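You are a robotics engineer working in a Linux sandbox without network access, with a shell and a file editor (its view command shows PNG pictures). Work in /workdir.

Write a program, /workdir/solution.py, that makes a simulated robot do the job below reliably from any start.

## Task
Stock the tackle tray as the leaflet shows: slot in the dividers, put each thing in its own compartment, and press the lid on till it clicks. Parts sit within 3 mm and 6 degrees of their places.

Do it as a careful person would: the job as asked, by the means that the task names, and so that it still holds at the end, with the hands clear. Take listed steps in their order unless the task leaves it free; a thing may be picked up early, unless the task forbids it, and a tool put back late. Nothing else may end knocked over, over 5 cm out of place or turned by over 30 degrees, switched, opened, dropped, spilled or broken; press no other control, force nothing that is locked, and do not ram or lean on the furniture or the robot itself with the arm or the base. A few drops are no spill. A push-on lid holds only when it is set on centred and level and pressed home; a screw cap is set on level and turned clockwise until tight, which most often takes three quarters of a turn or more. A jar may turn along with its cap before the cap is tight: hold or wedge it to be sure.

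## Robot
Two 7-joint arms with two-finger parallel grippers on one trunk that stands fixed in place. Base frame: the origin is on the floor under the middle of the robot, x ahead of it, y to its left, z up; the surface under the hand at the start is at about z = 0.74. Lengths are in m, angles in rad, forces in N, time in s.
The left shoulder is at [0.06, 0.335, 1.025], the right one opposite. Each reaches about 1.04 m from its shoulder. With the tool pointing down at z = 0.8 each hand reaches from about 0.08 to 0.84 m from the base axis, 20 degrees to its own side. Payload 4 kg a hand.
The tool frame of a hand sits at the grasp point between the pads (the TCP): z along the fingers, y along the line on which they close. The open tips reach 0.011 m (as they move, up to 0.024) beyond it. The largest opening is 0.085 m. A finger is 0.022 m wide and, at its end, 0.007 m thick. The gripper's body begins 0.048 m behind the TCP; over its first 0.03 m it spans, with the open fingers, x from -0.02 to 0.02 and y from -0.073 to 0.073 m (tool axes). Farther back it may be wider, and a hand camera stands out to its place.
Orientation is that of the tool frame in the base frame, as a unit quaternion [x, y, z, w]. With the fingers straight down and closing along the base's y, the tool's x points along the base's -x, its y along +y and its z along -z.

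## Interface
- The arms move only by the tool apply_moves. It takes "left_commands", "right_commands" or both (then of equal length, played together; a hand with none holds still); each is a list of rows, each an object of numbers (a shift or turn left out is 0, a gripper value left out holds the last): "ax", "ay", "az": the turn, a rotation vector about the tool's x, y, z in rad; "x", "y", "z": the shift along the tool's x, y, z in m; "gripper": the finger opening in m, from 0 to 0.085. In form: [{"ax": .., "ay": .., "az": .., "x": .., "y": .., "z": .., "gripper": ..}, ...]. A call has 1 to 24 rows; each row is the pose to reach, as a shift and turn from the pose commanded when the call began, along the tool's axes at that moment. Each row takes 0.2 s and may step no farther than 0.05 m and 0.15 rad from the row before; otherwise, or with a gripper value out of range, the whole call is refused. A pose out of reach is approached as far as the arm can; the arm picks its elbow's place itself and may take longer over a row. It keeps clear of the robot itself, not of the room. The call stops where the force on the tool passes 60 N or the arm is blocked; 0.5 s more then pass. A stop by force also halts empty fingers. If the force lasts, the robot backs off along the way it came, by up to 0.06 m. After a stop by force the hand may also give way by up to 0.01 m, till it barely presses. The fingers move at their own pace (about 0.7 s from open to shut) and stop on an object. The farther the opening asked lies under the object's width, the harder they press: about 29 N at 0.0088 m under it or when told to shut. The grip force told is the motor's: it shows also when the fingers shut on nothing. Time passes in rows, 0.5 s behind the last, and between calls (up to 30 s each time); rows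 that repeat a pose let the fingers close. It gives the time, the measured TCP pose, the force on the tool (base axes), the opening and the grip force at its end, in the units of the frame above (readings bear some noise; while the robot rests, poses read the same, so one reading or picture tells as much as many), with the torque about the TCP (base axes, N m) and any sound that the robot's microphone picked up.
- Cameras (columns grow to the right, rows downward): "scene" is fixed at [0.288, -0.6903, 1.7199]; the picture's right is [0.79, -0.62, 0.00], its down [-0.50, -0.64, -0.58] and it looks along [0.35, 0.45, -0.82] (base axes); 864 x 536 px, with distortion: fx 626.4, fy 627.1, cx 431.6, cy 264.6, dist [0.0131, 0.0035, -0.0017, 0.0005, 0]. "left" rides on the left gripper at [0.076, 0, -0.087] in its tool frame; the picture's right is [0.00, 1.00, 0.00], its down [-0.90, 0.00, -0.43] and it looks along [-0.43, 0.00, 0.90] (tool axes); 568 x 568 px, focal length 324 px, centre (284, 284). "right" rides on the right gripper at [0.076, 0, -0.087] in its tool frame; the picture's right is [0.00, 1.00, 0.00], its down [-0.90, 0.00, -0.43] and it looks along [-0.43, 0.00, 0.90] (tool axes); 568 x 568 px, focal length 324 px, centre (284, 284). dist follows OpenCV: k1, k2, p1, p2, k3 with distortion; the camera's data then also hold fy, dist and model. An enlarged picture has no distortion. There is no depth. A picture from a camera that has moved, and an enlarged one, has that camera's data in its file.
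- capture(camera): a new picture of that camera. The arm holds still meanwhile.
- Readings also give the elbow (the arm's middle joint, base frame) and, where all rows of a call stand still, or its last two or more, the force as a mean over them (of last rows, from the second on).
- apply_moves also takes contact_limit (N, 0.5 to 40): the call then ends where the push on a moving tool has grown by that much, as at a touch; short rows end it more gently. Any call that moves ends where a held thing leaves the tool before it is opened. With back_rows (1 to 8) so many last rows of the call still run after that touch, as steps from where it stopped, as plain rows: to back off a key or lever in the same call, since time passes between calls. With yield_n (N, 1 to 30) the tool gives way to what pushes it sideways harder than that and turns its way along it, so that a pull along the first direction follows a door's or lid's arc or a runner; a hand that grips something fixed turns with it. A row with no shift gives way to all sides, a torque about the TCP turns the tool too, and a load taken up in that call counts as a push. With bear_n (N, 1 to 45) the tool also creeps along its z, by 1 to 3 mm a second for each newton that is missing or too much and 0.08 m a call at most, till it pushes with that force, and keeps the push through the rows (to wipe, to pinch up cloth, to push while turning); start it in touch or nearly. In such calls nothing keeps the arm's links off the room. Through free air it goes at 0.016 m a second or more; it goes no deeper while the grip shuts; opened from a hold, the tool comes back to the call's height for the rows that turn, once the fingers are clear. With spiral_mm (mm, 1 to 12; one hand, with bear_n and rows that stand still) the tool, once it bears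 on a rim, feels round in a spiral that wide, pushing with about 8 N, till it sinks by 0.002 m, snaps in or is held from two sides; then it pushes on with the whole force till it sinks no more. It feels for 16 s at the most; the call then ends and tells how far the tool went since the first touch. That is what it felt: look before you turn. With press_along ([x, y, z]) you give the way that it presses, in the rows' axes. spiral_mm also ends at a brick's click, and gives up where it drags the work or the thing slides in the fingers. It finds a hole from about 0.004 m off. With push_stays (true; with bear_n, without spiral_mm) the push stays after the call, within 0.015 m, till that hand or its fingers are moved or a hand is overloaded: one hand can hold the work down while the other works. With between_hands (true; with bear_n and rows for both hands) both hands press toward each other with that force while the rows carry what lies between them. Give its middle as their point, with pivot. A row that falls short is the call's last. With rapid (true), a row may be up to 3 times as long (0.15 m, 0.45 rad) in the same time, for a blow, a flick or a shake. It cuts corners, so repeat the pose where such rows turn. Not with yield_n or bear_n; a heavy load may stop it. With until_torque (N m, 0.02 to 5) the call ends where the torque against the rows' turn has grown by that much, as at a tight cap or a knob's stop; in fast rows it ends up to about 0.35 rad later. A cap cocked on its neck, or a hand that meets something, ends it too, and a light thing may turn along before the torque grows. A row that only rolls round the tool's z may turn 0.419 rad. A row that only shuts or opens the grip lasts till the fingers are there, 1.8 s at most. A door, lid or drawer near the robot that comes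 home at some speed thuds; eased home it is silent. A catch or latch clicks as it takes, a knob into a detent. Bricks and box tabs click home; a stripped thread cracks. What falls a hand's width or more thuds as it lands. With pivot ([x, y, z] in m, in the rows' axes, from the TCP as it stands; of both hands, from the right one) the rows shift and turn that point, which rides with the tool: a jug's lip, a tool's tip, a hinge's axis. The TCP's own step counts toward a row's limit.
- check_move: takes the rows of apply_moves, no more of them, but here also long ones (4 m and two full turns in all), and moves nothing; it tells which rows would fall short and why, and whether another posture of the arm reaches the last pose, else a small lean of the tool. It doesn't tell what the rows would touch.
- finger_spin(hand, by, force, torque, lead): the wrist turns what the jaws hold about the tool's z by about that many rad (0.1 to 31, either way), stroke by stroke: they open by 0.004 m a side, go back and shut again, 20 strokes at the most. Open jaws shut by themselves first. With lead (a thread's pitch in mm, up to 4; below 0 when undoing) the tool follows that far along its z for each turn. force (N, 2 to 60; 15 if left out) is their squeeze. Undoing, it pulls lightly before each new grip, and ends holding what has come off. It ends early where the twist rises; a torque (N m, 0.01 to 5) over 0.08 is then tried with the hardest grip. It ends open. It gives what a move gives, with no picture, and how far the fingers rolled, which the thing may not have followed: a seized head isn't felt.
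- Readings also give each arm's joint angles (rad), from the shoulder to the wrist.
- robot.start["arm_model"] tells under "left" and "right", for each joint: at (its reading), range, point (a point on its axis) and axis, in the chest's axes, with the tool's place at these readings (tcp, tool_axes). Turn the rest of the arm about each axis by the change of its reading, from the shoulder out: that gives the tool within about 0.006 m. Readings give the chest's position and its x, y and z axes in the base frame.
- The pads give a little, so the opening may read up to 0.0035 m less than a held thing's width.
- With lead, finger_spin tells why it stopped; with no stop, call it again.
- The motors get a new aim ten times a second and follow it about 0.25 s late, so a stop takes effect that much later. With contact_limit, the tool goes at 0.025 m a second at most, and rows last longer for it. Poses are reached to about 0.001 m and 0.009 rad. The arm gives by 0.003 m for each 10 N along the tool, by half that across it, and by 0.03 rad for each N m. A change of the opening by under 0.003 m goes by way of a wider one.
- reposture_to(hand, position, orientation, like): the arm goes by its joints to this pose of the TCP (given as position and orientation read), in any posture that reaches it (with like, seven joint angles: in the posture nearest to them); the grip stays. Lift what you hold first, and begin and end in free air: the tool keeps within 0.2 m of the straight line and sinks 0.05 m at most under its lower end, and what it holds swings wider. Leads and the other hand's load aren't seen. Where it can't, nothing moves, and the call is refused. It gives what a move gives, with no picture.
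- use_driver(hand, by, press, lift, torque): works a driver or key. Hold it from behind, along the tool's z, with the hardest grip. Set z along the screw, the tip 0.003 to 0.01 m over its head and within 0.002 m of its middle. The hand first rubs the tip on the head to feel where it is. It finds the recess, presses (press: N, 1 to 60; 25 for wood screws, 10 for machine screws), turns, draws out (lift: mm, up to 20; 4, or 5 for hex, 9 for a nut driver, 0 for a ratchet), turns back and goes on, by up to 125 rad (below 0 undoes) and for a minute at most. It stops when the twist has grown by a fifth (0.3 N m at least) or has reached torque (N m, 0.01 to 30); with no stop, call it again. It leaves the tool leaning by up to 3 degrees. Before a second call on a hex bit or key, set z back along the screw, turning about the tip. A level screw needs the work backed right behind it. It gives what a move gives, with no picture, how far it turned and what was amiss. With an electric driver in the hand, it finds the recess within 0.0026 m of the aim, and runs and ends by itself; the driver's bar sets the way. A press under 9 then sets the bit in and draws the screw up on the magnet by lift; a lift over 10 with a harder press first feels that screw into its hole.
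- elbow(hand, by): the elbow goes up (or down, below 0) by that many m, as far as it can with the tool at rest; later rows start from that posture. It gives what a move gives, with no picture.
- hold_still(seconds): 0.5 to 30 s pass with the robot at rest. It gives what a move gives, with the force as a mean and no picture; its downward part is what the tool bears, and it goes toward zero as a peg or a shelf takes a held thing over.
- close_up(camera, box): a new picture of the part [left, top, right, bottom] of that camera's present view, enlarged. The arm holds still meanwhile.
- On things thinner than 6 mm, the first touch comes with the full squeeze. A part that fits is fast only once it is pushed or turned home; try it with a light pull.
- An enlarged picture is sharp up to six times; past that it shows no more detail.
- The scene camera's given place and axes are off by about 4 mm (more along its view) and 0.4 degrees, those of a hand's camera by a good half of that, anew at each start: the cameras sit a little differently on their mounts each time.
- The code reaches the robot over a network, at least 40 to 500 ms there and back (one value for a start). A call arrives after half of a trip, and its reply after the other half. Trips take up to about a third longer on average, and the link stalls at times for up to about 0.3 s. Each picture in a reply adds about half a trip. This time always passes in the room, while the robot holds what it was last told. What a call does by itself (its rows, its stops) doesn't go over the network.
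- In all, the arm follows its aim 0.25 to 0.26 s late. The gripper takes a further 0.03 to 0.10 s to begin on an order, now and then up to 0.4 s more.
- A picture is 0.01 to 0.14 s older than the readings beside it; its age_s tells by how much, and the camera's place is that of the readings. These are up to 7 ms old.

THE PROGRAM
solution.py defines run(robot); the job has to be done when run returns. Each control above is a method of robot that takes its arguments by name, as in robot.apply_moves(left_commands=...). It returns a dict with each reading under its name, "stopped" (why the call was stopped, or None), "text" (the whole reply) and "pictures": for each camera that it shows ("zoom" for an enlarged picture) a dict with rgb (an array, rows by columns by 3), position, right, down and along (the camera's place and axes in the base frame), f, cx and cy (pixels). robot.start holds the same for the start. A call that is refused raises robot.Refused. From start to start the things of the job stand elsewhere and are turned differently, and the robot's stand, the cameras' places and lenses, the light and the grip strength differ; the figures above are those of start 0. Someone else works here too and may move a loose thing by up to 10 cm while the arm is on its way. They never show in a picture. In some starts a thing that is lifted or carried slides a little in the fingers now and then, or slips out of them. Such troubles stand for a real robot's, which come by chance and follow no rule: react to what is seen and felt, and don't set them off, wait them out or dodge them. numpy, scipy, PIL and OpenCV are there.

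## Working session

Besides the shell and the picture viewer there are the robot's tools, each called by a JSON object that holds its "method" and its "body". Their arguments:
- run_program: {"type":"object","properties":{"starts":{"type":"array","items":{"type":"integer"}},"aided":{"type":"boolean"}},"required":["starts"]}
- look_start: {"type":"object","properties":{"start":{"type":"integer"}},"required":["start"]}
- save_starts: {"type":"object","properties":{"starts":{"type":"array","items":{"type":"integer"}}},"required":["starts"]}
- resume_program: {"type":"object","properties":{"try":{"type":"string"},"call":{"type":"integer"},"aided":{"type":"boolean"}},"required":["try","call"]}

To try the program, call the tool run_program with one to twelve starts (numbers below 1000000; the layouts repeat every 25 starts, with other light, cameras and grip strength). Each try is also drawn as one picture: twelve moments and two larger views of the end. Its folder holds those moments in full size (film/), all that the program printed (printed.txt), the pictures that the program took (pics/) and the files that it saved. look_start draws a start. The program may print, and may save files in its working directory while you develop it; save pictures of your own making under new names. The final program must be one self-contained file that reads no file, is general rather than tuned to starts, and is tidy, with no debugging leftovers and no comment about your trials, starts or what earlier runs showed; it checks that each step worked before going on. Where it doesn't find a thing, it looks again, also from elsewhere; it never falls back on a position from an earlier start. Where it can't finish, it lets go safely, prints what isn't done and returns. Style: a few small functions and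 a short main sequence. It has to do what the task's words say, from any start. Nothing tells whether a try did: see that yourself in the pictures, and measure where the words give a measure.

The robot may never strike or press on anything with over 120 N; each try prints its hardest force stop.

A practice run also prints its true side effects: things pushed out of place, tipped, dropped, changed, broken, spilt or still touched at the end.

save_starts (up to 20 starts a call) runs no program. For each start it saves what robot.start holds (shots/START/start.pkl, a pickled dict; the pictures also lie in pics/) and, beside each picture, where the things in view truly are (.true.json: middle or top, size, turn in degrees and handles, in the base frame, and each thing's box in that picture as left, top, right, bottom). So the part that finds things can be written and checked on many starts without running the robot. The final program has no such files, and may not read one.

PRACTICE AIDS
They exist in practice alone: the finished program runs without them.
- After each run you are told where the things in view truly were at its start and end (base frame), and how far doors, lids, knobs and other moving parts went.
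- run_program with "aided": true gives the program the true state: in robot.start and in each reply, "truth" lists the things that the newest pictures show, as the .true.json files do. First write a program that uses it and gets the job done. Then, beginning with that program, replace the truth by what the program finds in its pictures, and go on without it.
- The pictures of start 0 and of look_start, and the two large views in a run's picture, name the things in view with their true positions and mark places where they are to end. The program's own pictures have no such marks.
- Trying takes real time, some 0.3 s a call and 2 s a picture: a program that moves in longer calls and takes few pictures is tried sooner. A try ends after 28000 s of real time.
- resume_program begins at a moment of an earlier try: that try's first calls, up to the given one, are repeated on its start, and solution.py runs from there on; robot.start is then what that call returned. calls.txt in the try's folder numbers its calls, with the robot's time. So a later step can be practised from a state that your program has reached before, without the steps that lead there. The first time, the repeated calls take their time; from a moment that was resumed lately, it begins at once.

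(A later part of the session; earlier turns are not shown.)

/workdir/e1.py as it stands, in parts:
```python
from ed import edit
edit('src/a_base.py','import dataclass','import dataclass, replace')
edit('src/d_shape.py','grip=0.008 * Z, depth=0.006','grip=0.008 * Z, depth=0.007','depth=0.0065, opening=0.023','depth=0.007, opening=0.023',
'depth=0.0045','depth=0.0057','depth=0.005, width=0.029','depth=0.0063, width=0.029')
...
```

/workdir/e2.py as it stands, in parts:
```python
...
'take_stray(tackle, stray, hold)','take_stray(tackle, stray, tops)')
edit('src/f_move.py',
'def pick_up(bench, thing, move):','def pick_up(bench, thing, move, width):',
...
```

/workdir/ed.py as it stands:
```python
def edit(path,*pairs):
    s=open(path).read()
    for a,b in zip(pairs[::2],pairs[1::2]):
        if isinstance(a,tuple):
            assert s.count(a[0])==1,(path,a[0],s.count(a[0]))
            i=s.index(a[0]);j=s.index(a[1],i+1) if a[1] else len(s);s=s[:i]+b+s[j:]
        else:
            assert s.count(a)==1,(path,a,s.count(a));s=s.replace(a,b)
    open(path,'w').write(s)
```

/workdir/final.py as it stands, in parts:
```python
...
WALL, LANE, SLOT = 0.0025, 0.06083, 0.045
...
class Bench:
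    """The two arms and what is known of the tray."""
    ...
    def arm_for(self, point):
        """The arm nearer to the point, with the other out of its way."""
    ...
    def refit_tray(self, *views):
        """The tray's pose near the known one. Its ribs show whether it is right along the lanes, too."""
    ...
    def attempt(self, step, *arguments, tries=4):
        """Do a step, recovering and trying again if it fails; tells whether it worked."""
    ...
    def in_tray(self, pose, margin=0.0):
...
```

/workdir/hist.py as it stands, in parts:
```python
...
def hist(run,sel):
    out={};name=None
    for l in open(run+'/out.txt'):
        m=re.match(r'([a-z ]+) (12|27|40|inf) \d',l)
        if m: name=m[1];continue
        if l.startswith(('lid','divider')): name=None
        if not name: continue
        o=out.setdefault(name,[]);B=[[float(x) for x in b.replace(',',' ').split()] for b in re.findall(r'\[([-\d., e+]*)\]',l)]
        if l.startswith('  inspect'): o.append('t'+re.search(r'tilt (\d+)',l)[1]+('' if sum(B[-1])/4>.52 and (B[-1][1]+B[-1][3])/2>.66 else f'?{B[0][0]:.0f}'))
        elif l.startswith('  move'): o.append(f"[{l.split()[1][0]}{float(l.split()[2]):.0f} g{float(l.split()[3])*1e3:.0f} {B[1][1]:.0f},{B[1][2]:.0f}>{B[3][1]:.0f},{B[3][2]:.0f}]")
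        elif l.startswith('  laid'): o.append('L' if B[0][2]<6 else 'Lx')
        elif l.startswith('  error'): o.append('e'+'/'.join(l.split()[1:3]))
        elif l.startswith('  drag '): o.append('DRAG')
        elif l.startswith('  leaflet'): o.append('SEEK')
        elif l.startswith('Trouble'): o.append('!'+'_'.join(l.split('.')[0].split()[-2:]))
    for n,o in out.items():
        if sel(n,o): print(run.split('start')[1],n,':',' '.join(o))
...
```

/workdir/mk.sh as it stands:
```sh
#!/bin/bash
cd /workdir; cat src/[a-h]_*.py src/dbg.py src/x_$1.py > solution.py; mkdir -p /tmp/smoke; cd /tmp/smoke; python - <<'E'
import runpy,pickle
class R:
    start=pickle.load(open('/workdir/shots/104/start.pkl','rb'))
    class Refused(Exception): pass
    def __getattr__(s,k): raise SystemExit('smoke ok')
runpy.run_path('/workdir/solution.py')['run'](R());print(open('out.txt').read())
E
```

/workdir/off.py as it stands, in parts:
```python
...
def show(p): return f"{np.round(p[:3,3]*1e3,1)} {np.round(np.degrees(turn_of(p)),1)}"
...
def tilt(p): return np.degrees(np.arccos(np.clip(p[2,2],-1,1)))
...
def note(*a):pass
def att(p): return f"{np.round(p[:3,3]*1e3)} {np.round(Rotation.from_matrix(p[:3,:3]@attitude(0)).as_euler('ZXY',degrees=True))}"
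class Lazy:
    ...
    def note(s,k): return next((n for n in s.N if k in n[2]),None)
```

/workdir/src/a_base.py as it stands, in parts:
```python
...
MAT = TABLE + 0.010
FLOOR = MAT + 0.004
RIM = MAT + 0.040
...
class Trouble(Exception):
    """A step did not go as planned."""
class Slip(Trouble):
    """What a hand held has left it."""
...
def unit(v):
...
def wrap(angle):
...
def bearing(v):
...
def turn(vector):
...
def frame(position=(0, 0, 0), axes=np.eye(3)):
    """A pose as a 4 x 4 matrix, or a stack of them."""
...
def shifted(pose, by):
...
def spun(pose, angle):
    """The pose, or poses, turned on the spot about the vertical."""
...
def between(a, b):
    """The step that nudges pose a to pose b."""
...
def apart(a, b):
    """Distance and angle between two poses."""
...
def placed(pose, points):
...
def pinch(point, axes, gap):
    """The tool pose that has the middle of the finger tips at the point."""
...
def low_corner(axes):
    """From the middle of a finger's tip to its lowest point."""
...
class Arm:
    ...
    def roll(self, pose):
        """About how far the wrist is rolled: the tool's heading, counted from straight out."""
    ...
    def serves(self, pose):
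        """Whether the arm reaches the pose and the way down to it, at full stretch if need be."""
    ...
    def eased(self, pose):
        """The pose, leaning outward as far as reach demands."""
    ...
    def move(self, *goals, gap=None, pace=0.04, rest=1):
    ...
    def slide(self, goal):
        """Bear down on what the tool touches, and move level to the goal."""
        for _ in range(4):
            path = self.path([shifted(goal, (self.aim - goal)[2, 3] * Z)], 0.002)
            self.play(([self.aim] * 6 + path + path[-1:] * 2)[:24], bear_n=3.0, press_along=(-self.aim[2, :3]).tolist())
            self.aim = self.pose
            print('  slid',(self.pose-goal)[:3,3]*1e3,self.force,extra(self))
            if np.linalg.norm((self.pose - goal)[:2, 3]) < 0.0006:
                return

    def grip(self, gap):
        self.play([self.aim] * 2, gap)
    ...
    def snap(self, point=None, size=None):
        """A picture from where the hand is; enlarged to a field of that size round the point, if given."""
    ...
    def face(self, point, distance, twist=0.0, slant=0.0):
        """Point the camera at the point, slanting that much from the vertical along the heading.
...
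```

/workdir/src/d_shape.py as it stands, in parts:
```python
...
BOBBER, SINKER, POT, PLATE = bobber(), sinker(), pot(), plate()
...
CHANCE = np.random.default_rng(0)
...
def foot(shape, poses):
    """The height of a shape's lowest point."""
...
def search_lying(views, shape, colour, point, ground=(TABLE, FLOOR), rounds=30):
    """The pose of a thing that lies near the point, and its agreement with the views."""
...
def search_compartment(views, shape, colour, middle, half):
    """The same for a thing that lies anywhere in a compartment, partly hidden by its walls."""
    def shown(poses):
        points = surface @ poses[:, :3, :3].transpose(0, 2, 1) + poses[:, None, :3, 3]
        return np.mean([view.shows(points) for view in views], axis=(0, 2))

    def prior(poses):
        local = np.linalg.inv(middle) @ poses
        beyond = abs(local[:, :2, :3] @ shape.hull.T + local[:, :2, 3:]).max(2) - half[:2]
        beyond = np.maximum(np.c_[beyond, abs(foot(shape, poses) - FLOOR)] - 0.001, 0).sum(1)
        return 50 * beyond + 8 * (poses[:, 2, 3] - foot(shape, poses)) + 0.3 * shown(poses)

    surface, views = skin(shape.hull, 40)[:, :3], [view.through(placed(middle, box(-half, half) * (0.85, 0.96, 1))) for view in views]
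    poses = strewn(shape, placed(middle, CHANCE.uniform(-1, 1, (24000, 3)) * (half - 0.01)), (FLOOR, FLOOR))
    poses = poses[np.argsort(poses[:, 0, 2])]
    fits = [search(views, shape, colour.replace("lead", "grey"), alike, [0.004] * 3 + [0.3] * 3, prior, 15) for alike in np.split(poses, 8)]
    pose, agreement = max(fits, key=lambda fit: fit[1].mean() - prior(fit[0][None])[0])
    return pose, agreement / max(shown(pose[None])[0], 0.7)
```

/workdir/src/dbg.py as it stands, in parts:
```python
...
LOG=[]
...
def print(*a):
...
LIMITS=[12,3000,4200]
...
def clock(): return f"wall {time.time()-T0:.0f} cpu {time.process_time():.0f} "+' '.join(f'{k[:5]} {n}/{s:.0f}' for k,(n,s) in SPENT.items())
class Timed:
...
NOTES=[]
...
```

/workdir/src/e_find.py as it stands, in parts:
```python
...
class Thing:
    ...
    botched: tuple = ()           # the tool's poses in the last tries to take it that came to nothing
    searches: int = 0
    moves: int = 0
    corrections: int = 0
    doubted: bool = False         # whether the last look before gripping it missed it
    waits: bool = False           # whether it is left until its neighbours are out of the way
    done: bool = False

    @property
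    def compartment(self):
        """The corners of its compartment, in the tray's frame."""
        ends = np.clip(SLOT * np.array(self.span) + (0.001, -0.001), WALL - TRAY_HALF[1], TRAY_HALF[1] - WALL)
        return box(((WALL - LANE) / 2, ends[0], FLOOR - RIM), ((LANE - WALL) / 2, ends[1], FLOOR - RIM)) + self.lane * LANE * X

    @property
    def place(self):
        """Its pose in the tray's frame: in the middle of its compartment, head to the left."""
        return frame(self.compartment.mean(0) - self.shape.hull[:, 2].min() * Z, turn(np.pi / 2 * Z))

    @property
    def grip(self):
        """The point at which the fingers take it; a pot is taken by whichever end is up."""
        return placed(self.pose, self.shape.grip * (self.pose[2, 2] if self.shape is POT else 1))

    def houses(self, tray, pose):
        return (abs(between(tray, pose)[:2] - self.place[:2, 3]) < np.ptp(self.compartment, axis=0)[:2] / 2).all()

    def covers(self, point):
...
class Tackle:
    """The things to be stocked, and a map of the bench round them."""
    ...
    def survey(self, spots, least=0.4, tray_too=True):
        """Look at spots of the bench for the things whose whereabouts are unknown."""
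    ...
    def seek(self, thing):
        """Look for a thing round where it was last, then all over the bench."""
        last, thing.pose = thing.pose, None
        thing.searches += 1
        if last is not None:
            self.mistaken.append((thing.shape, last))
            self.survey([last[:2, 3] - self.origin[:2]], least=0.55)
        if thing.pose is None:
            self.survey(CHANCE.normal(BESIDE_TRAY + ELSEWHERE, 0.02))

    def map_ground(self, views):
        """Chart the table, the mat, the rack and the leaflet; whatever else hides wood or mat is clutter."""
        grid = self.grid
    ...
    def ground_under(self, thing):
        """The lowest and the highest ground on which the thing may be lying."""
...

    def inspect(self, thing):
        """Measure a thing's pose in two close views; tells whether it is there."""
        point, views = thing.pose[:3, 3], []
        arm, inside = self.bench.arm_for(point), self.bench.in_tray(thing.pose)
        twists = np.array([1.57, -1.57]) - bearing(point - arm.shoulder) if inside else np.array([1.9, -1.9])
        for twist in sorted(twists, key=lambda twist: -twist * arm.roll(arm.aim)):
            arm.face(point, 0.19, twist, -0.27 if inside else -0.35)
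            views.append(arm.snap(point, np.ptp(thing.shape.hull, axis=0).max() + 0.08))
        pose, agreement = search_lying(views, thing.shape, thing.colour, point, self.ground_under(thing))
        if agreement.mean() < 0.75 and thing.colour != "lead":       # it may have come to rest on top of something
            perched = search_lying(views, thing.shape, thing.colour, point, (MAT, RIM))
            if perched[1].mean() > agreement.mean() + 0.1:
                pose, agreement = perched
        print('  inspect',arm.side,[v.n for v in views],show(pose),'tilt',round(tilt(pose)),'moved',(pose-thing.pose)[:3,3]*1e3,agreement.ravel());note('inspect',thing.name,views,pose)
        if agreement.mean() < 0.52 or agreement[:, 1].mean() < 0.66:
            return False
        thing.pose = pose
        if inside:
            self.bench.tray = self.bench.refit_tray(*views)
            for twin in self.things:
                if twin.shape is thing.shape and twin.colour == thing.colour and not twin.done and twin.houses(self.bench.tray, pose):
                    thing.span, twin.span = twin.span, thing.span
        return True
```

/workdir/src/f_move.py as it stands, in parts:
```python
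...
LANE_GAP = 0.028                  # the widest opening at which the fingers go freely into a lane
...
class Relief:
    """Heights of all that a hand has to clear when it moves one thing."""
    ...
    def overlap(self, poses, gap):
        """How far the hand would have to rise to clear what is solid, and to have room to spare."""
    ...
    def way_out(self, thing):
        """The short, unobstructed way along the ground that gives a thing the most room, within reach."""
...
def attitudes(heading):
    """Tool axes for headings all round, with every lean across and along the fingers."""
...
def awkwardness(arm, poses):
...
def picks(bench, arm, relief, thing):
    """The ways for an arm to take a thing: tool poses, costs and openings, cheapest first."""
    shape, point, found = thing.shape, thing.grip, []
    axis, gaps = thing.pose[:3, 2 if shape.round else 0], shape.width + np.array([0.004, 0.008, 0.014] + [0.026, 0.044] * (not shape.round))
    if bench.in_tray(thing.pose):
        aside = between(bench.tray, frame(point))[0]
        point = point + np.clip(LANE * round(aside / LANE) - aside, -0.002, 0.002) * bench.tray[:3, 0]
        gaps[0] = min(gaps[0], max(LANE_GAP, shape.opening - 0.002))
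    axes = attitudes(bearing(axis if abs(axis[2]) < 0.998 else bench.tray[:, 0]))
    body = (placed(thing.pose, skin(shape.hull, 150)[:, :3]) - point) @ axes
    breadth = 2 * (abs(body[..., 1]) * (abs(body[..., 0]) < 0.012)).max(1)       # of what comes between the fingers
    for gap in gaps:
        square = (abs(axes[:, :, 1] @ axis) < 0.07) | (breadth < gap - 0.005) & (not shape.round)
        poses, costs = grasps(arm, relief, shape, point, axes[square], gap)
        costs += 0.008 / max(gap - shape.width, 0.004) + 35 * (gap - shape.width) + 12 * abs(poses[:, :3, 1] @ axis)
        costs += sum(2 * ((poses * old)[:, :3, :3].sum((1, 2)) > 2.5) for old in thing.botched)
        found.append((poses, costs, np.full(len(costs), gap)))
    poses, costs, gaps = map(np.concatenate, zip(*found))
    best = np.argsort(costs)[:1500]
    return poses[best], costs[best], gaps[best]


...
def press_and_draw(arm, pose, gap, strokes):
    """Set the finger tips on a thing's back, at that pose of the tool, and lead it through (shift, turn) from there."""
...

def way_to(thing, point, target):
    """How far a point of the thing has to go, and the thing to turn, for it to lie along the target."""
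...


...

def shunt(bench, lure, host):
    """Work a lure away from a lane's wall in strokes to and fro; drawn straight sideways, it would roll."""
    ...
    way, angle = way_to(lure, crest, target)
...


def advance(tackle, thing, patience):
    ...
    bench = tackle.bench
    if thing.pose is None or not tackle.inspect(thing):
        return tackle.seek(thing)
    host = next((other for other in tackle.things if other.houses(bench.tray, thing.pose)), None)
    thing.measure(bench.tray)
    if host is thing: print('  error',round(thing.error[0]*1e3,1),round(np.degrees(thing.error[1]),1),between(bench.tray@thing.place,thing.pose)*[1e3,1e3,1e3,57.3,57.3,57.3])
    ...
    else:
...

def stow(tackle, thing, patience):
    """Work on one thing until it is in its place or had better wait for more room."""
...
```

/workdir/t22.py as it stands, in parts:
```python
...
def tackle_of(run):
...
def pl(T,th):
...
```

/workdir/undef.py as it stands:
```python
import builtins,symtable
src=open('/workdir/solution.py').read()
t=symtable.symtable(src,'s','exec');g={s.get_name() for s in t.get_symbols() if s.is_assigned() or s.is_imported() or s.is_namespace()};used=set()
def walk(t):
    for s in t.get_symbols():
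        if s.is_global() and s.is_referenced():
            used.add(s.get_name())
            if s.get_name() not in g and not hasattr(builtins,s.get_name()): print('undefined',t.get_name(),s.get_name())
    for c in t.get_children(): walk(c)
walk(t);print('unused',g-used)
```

```bash
cd /workdir && python - <<'E'
from ed import edit
edit('src/d_shape.py','(24000, 3)','(16000, 3)','key=lambda fit: fit[1].mean() - prior','key=lambda fit: fit[1][:, 1].mean() - prior',
'''        beyond = abs(local[:, :2, :3] @ shape.hull.T + local[:, :2, 3:]).max(2) - half[:2]''','''        beyond = abs(local[:, :2, :3] @ surface.T + local[:, :2, 3:]).max(2) - half[:2]
        height = foot(shape, poses)''',
'abs(foot(shape, poses) - FLOOR)]','abs(height - FLOOR)]','8 * (poses[:, 2, 3] - foot(shape, poses))','8 * (poses[:, 2, 3] - height)')
edit('src/a_base.py','''            if np.linalg.norm((self.pose - goal)[:2, 3]) < 0.0006:
                return

    def grip''','''            if np.linalg.norm((self.pose - goal)[:2, 3]) < 0.0006 and len(path) < 19:
                return

    def grip''')
edit('src/e_find.py','''    def houses(self, tray, pose):''','''    @property
    def axis(self):
        return self.pose[:3, 2 if self.shape.round else 0]

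    @property
    def oblong(self):
        """Whether it lies along its axis, so that the fingers have to straddle that."""
        return not self.shape.round or self.shape is not BOBBER and abs(self.axis[2]) < 0.5

    def houses(self, tray, pose):''',
'''        if thing.pose is None:
            self.survey(CHANCE''','''        if thing.pose is None:
            for other in self.things:     # it may have pushed them aside
                if other.pose is not None and not self.bench.in_tray(other.pose):
                    other.pose = None
            self.survey(CHANCE''',
('    def inspect(self',None),'''    def close_views(self, pose, size, slant):
        """Two enlarged views of a place from opposite sides; in the tray, they look along the lanes."""
        point, views = pose[:3, 3], []
        arm = self.bench.arm_for(point)
        twists = np.array([1.57, -1.57]) - bearing(point - arm.shoulder) if self.bench.in_tray(pose) else np.array([1.9, -1.9])
        for twist in sorted(twists, key=lambda twist: -twist * arm.roll(arm.aim)):
            arm.face(point, 0.19, twist, slant)
            views.append(arm.snap(point, size))
        return views

    def inspect(self, thing):
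        """Measure a thing's pose in two close views; tells whether it is there."""
        point, inside = thing.pose[:3, 3], self.bench.in_tray(thing.pose)
        views = self.close_views(thing.pose, np.ptp(thing.shape.hull, axis=0).max() + 0.08, -0.27 if inside else -0.35)
        pose, agreement = search_lying(views, thing.shape, thing.colour, point, self.ground_under(thing))
        if agreement.mean() < 0.75 and thing.colour != "lead":       # it may have come to rest on top of something
            perched = search_lying(views, thing.shape, thing.colour, point, (MAT, RIM))
            if perched[1].mean() > agreement.mean() + 0.1:
                pose, agreement = perched
        print('  inspect',views[0].side,[v.n for v in views],show(pose),'tilt',round(tilt(pose)),'moved',(pose-thing.pose)[:3,3]*1e3,agreement.ravel());note('inspect',thing.name,views,pose)
        if agreement.mean() < 0.52 or agreement[:, 1].mean() < 0.66:
            return False
        thing.pose = pose
        if inside:
            self.bench.tray = self.bench.refit_tray(*views)
        return True

    def rummage(self, thing):
        """Look down into the compartments round a thing's last place; tells whether it lies in one."""
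        bench, others = self.bench, [other for other in self.things if other is not thing]
        hosts = [host for host in self.things if host.houses(bench.tray, thing.pose, margin=0.03)]
        for host in sorted(hosts, key=lambda host: apart(bench.tray @ host.place, thing.pose)[0]):
            half = np.ptp(host.compartment, axis=0) / 2
            views = self.close_views(bench.tray @ host.place, 2 * half[1] + 0.07, -0.15)
            bench.tray = bench.refit_tray(*views)
            middle = bench.tray @ frame(host.compartment.mean(0) * [1, 1, 0])
            pose, agreement = search_compartment(views, thing.shape, thing.colour, middle, half)
            print('  rummage',host.name,[v.n for v in views],show(pose),'tilt',round(tilt(pose)),agreement.ravel());note('inspect',thing.name,views,pose)
            if (agreement.mean(0) > (0.15, 0.62)).all() and not any(other.covers(pose[:3, 3]) for other in others):
                thing.pose = pose
                return True
        return False

    def host_of(self, thing):
        """The thing in whose compartment it lies, if any. Two things that are alike may trade compartments."""
        host = next((other for other in self.things if other.houses(self.bench.tray, thing.pose)), None)
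        if host and host.shape is thing.shape and host.colour == thing.colour and not host.done:
            thing.span, host.span = host.span, thing.span
            return thing
        return host


''',
'''    def houses(self, tray, pose):
        return (abs(between(tray, pose)[:2] - self.place[:2, 3]) < np.ptp(self.compartment, axis=0)[:2] / 2).all()''',
'''    def houses(self, tray, pose, margin=0.0):
        return (abs(between(tray, pose)[:2] - self.place[:2, 3]) < np.ptp(self.compartment, axis=0)[:2] / 2 + margin).all()''')
edit('src/f_move.py',
('    shape, point, found = thing.shape','    axes = attitudes(bearing(axis if'),'''    shape, point, axis, inside, found = thing.shape, thing.grip, thing.axis, bench.in_tray(thing.pose), []
    gaps = shape.width + np.array([0.004, 0.008, 0.014] + [0.026, 0.044] * (not shape.round))
    if inside:
        aside = between(bench.tray, frame(point))[0]
        point = point + np.clip(LANE * round(aside / LANE) - aside, -0.002, 0.002) * bench.tray[:3, 0]
        gaps[0] = min(gaps[0], LANE_GAP)
        if shape is POT and thing.oblong:       # there is room only to pinch it above its middle
            shape, point = replace(shape, width=LANE_GAP), point + 0.011 * Z
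''',
'''        square = (abs(axes[:, :, 1] @ axis) < 0.07) | (breadth < gap - 0.005) & (not shape.round)
''','''        square = (abs(axes[:, :, 1] @ axis) < 0.07) | (inside and shape is BOBBER if shape.round else breadth < gap - 0.005)
''',
('def way_to','def shunt'),'''def way_to(thing, point, place):
    """How far a point of the thing has to go, and the thing to turn, for it to lie along the lane at that place."""
    cramped = thing.shape.round and np.linalg.norm((place - thing.pose)[:2, 3]) > 0.004
    angle = wrap(2 * (bearing(place[:, 0]) - bearing(thing.axis))) / 2 if thing.oblong and not cramped else 0
    return (place[:3, 3] + turn(angle * Z) @ (point - thing.pose[:3, 3]) - point) * [1, 1, 0], angle


def drag(tackle, thing, host):
    """Draw a thing into the host's place, or with no host into the open, between the finger tips if there is room."""
    shape, arm, relief, ways = thing.shape, tackle.bench.arm_for(thing.grip), Relief(tackle, thing), []
    top = np.r_[thing.grip[:2], placed(thing.pose, shape.hull)[:, 2].max()]
    way, angle = way_to(thing, top, tackle.bench.tray @ host.place) if host else (relief.way_out(thing), 0)
    axis = thing.axis if thing.oblong else 0.15 * np.cross(Z, unit(way))
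    axes = attitudes(bearing(axis if thing.oblong else tackle.bench.tray[:, 0]))
    breadth = 0.004 if shape is PLATE and abs(thing.pose[2, 2]) < 0.99 else np.ptp(shape.hull[:, 1])
    for gap, offset in itertools.product(breadth * np.array([0.7, 0.5, 0.37, 0]), (0, 0.003, 0.006)):
        ahead = axes[:, :, 0] * [1, 1, 0] * (axes[:, :, 0] @ unit(way))[:, None] if gap else unit(way)
        poses = pinch(top + offset * ahead - low_corner(axes), axes, gap)
        poses = poses[arm.serves(poses) & arm.serves(spun(poses, angle)) & (abs(poses[:, 2, 1]) < 0.25)]
        poses = poses[abs(poses[:, 2, 0]) < (0.05 if gap and offset else 1)]
        costs = np.dot((1000, 200), relief.overlap(poses, gap)) + 10 * awkwardness(arm, poses) + 3 * abs(poses[:, :3, 1] @ axis)
        ways += zip(costs + 60 * offset - 100 * gap + 0.02 * arm.roll(poses) ** 2, poses, itertools.repeat(gap))
    if not ways:
        raise Trouble(f"the {thing.name} is out of reach")
    press_and_draw(arm, *min(ways, key=lambda way: way[0])[1:], [(way, angle)])


''',
'''    if thing.pose is None or not tackle.inspect(thing):
        return tackle.seek(thing)
    host = next((other for other in tackle.things if other.houses(bench.tray, thing.pose)), None)
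''','''    if thing.pose is None or not (tackle.inspect(thing) or tackle.rummage(thing)):
        tackle.seek(thing)
        thing.waits = thing.pose is None
        return
    host = tackle.host_of(thing)
''')
E
cat > t32.py <<'E'
from t22 import *
import off
from dataclasses import replace
out=[]
off.press_and_draw=lambda arm,pose,gap,strokes:out.append(f"{att(pose)} g{gap*1e3:.0f} {np.round(strokes[-1][0]*1e3)[:2]} {np.degrees(strokes[-1][1]):.0f}")
b,T=tackle_of('046_start230');b.arm_for=lambda p:b.right
for k,tl,cases in ((7,0,[(-13,0,0),(-17,3,0),(-10,7,0),(-14,10,0),(0,11,0)]),(7,109,[(0,0,0),(0,0,45),(1,0,70),(8,3,20)]),(9,86,[(0,0,0),(0,0,90),(1,1,70),(12,0,0),(0,9,90)]),(5,113,[(0,0,0),(0,0,45),(8,3,0),(14,6,0)]),(6,35,[(0,0,0)]),(6,69,[(1,0,10)])):
  for x,y,a in cases:
    t=T.things[k];p=frame((b.tray@t.place)[:3,3]+[x/1e3,y/1e3,0],b.tray[:3,:3]@turn(np.radians(a)*Z)@turn(np.radians(tl)*Y));p[2,3]+=FLOOR-foot(t.shape,p);t.pose=p
    drag(T,t,t);print(t.name,tl,(x,y,a),pl(T,t),'| drag',np.round(p[:2,3]*1e3),out[-1])
E
time python t31.py grey | cut -c1-150; python t32.py
```

```text
228 113 first sinker [ 12. -11.   1.] t2 [0.44 0.82] | [-10.  -2.  -5.] t102 [0.14 0.44] | [33. -7.  1.] t105 [0.09 0.09]
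231 100 first sinker [-9. -6. -2.] t99 [0.28 0.66] | [ -7. -17.  -0.] t121 [0.14 0.34] | [-12. -17.  -5.] t102 [0.05 0.59]
242 68 first sinker [-8.  1. -1.] t105 [0.48 0.66] | [ -7. -19.  -6.] t115 [0.13 0.57] | [  9. -19.  -0.] t108 [0.06 0.3 ]
248 72 second sinker [-1. 16.  1.] t2 [0.4  0.83] | [-31. -11.  -0.] t111 [0.15 0.13] | [ 12. -14.   1.] t0 [0.06 0.14]
230 147 second sinker [ 5. 11.  0.] t1 [0.27 0.68] | [-3. -3. -0.] t100 [0.11 0.46] | [-9.  1. -2.] t105 [0.04 0.3 ]
240 68 split shot pot [9. 1. 5.] t84 [0.3  0.78] | [4. 7. 8.] t140 [0.27 0.36] | [-3.  4.  0.] t0 [0.24 0.43]
226 189 second bobber [-5. 13. -1.] t31 [0.46 0.98] | [5. 1. 5.] t168 [0.34 0.36] | [-5.  1.  0.] t167 [0.27 0.29]
235 74 second bobber [-7. -8. -0.] t9 [0.01 0.99] | [3. 3. 5.] t168 [0.41 0.45] | [-2.  3.  1.] t172 [0.3  0.39]
236 79 swivel pot [  0. -11.   6.] t86 [0.41 1.01] | [-3.  5.  0.] t180 [0.39 0.47] | [18.  2.  3.] t180 [0. 0.]
242 194 swivel pot [ 5. 13.  6.] t95 [0.38 0.98] | [-3.  3. -0.] t179 [0.33 0.42] | [ 20. -17.   8.] t86 [0.06 0.13]
233 113 yellow crankbait [16. -1.  9.] t61 [0.41 0.83] | [-2.  9. -0.] t13 [-0.01  0.15] | [-22.   2.  -1.] t10 [0.08 0.02]
233 144 split shot pot [ 5. -5.  4.] t87 [0.23 1.04] | [-3.  8.  7.] t146 [0.44 0.44] | [1. 4. 2.] t5 [0.24 0.38]
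first sinker 0 (-13, 0, 0) None | drag [611. -60.] [614. -60. 802.] [90.  0.  0.] g0 [13.  0.] 0
first sinker 0 (-17, 3, 0) None | drag [607. -57.] [612. -61. 802.] [-30.   0.  -6.] g0 [17. -3.] 0
first sinker 0 (-10, 7, 0) None | drag [614. -53.] [618. -58. 803.] [-60.  -3.  -6.] g8 [10. -7.] 0
first sinker 0 (-14, 10, 0) None | drag [610. -50.] [615. -58. 802.] [-60.   0.  -6.] g0 [ 14. -10.] 0
first sinker 0 (0, 11, 0) left 2.7 0.029 [624 -49 779] [-90 0 0] [624 -60 779] [90 0 0] 0.685 0.692 | drag [624. -49.] [624. -56. 803.] [90.  0.  6.] g15 [  0. -11.] 0
first sinker 109 (0, 0, 0) None | drag [624. -60.] [622. -60. 799.] [0. 0. 0.] g0 [2. 2.] -90
first sinker 109 (0, 0, 45) None | drag [624. -60.] [623. -61. 800.] [60.  0.  0.] g10 [ 1. -1.] 45
first sinker 109 (1, 0, 70) right 20.7 0.029 [624 -59 782] [70 -3 11] [544 121 771] [ 45 0 -57] 0.667 0.414 | drag [625. -60.] [624. -62. 800.] [70.  0.  0.] g10 [-0. -0.] 20
first sinker 109 (8, 3, 20) None | drag [632. -57.] [627. -59. 799.] [20.  0.  0.] g0 [-8. -3.] 0
split shot pot 86 (0, 0, 0) None | drag [ 624. -150.] [ 625. -150.  812.] [0. 0. 0.] g16 [-1. -1.] -90
split shot pot 86 (0, 0, 90) right 8.9 0.028 [ 624 -141 798] [90 0 29] [544 121 776] [ 45 0 -57] 0.661 0.412 | drag [ 624. -150.] [ 624. -150.  811.] [90.  0.  0.] g23 [0. 0.] 0
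split shot pot 86 (1, 1, 70) right 9.8 0.028 [ 627 -140 801] [70 0 29] [544 121 776] [ 45 0 -57] 0.704 0.412 | drag [ 625. -149.] [ 625. -149.  812.] [70.  0.  0.] g16 [-1. -1.] 20
split shot pot 86 (12, 0, 0) None | drag [ 636. -150.] [ 637. -150.  811.] [0. 0. 0.] g23 [-12.   0.] 0
split shot pot 86 (0, 9, 90) right 13.5 0.028 [ 624 -137 799] [90 0 11] [544 121 780] [ 45 0 -57] 0.626 0.411 | drag [ 624. -141.] [ 624. -147.  812.] [90.  0.  6.] g23 [ 0. -9.] 0
first bobber 113 (0, 0, 0) left 36.6 0.028 [624 31 786] [60 0 6] [546 143 775] [-45 -14 -57] 0.646 0.343 | drag [623.  30.] [623.  30. 807.] [90.  0.  0.] g20 [0. 0.] 0
first bobber 113 (0, 0, 45) left 25.2 0.028 [624 31 786] [60 0 6] [545 142 774] [-45 -6 -57] 0.646 0.324 | drag [623.  30.] [623.  30. 807.] [90.  0.  0.] g20 [0. 0.] 0
first bobber 113 (8, 3, 0) None | drag [631.  33.] [630.  33. 807.] [90. -3.  0.] g14 [-8. -3.] 0
first bobber 113 (14, 6, 0) None | drag [637.  36.] [632.  33. 807.] [105.   0.   0.] g0 [-14.  -6.] 0
second bobber 35 (0, 0, 0) left 16.8 0.028 [624 -15 786] [-60 -3 0] [547 129 780] [-30 20 -17] 0.675 0.436 | drag [623. -15.] [623. -15. 807.] [90.  0.  0.] g20 [0. 0.] 0
second bobber 69 (1, 0, 10) right 29.9 0.028 [623 -15 786] [70 0 0] [543 125 778] [ 45 -17 -46] 0.652 0.449 | drag [624. -15.] [623. -15. 807.] [90. -3.  0.] g20 [-1.  0.] 0
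real	1m37.591s
user	3m3.200s
sys	0m4.480s
```

```bash
cd /workdir && python - <<'E'
from ed import edit
edit('src/d_shape.py','fit[1][:, 1].mean() - prior','fit[1].mean(0) @ (0.25, 0.75) - prior')
edit('src/f_move.py','np.dot((1000, 200), relief.overlap(poses, gap))','np.dot((1000, 60 if host else 200), relief.overlap(poses, gap))',
''' + 10 * awkwardness(arm, poses) + 3 * abs(poses[:, :3, 1] @ axis)
        ways += zip(costs + 60 * offset - 100 * gap + 0.02 * arm.roll(poses) ** 2, poses''',''' + 10 * awkwardness(arm, poses)
        costs += 3 * abs(poses[:, :3, 1] @ axis) + 0.02 * arm.roll(poses) ** 2
        ways += zip(costs + 60 * offset - 100 * gap + (gap == 0), poses''')
E
python t32.py | sed 's/\(left\|right\) .*|/pick |/'; cat > src/x_fall2.py <<'E'
LIMITS[:]=[24,2100,2700]
_a=aim_at_place;FELL=set()
def aim_at_place(bench,thing,move,held):
    if thing.name not in FELL:
        FELL.add(thing.name);r=move.arm
        d=np.r_[rng.choice([-1,1])*rng.uniform(.006,.02),rng.choice([-1,1])*rng.uniform(.004,.012),.008]
        print('  DROP',d*1e3)
        r.move(r.eased(shifted(r.aim,d)),rest=0);r.taken_at=None;r.grip(.05);raise Slip('let fall')
    return _a(bench,thing,move,held)
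def _run(robot):
    b=Bench(robot);b.attempt(b.calibrate);T=Tackle(b)
    for count in range(8):
        if not b.attempt(slot_divider,T,count,tries=8): return print('Not done')
    b.attempt(T.chart)
    ks=[5+rng.permutation(2),7+rng.permutation(2),9+rng.permutation(2)];rng.shuffle(ks)
    for k in np.array(ks).T.flat:
        stow(T,T.things[k],40)
    b.attempt(b.withdraw);print('all stocked')
def run(robot):
  global rng
  rng=np.random.default_rng(int(abs(robot.start['pictures']['scene']['position'][0])*1e6))
  try: _run(Timed(robot))
  except Abort: print('ABORT')
  except Exception:
    import traceback;print(traceback.format_exc())
  finally: print('END',clock());pickle.dump((LOG,NOTES),open('log.pkl','wb'))
E
sed -i "s/elif l.startswith('  move')/elif l.startswith('  rummage'): o.append('R'+re.search(r'tilt (\\\\d+)',l)[1]+f'({(B[-1][1]+B[-1][3])\/2:.2f},{B[0][0]:.0f})')\n        elif l.startswith('  move')/" hist.py; ./mk.sh fall2; python undef.py
```

```text
first sinker 0 (-13, 0, 0) None | drag [611. -60.] [617. -60. 803.] [ 0.  0. -6.] g15 [13.  0.] 0
first sinker 0 (-17, 3, 0) None | drag [607. -57.] [613. -57. 803.] [ 0.  0. -6.] g10 [17. -3.] 0
first sinker 0 (-10, 7, 0) None | drag [614. -53.] [617. -59. 803.] [-60.   0.  -6.] g15 [10. -7.] 0
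first sinker 0 (-14, 10, 0) None | drag [610. -50.] [613. -56. 803.] [-60.   0.  -6.] g8 [ 14. -10.] 0
first sinker 0 (0, 11, 0) pick | drag [624. -49.] [624. -56. 803.] [90.  0.  6.] g15 [  0. -11.] 0
first sinker 109 (0, 0, 0) None | drag [624. -60.] [622. -60. 800.] [0. 0. 0.] g15 [2. 2.] -90
first sinker 109 (0, 0, 45) None | drag [624. -60.] [622. -62. 800.] [45.  0.  0.] g15 [ 1. -1.] 45
first sinker 109 (1, 0, 70) pick | drag [625. -60.] [624. -62. 800.] [70.  0.  0.] g10 [-0. -0.] 20
first sinker 109 (8, 3, 20) None | drag [632. -57.] [627. -59. 800.] [20.  0.  0.] g10 [-8. -3.] 0
split shot pot 86 (0, 0, 0) None | drag [ 624. -150.] [ 625. -150.  811.] [0. 0. 0.] g23 [-1. -1.] -90
split shot pot 86 (0, 0, 90) pick | drag [ 624. -150.] [ 624. -150.  811.] [90.  0.  0.] g23 [0. 0.] 0
split shot pot 86 (1, 1, 70) pick | drag [ 625. -149.] [ 625. -149.  811.] [70.  0.  0.] g23 [-1. -1.] 20
split shot pot 86 (12, 0, 0) None | drag [ 636. -150.] [ 637. -150.  811.] [0. 0. 0.] g23 [-12.   0.] 0
split shot pot 86 (0, 9, 90) pick | drag [ 624. -141.] [ 624. -147.  812.] [90.  0.  6.] g23 [ 0. -9.] 0
first bobber 113 (0, 0, 0) pick | drag [623.  30.] [623.  30. 807.] [90.  0.  0.] g20 [0. 0.] 0
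first bobber 113 (0, 0, 45) pick | drag [623.  30.] [623.  30. 807.] [90.  0.  0.] g20 [0. 0.] 0
first bobber 113 (8, 3, 0) None | drag [631.  33.] [631.  33. 807.] [90.  0.  0.] g14 [-8. -3.] 0
first bobber 113 (14, 6, 0) None | drag [637.  36.] [635.  36. 807.] [90. -6. -0.] g14 [-14.  -6.] 0
second bobber 35 (0, 0, 0) pick | drag [623. -15.] [623. -15. 807.] [90.  0.  0.] g20 [0. 0.] 0
second bobber 69 (1, 0, 10) pick | drag [624. -15.] [624. -15. 807.] [90.  0.  0.] g20 [-1.  0.] 0
undefined aim_at_place rng
undefined _run rng
unused {'ENDS_Y', 'HANDLE_TOP', 'run'}
smoke ok
```

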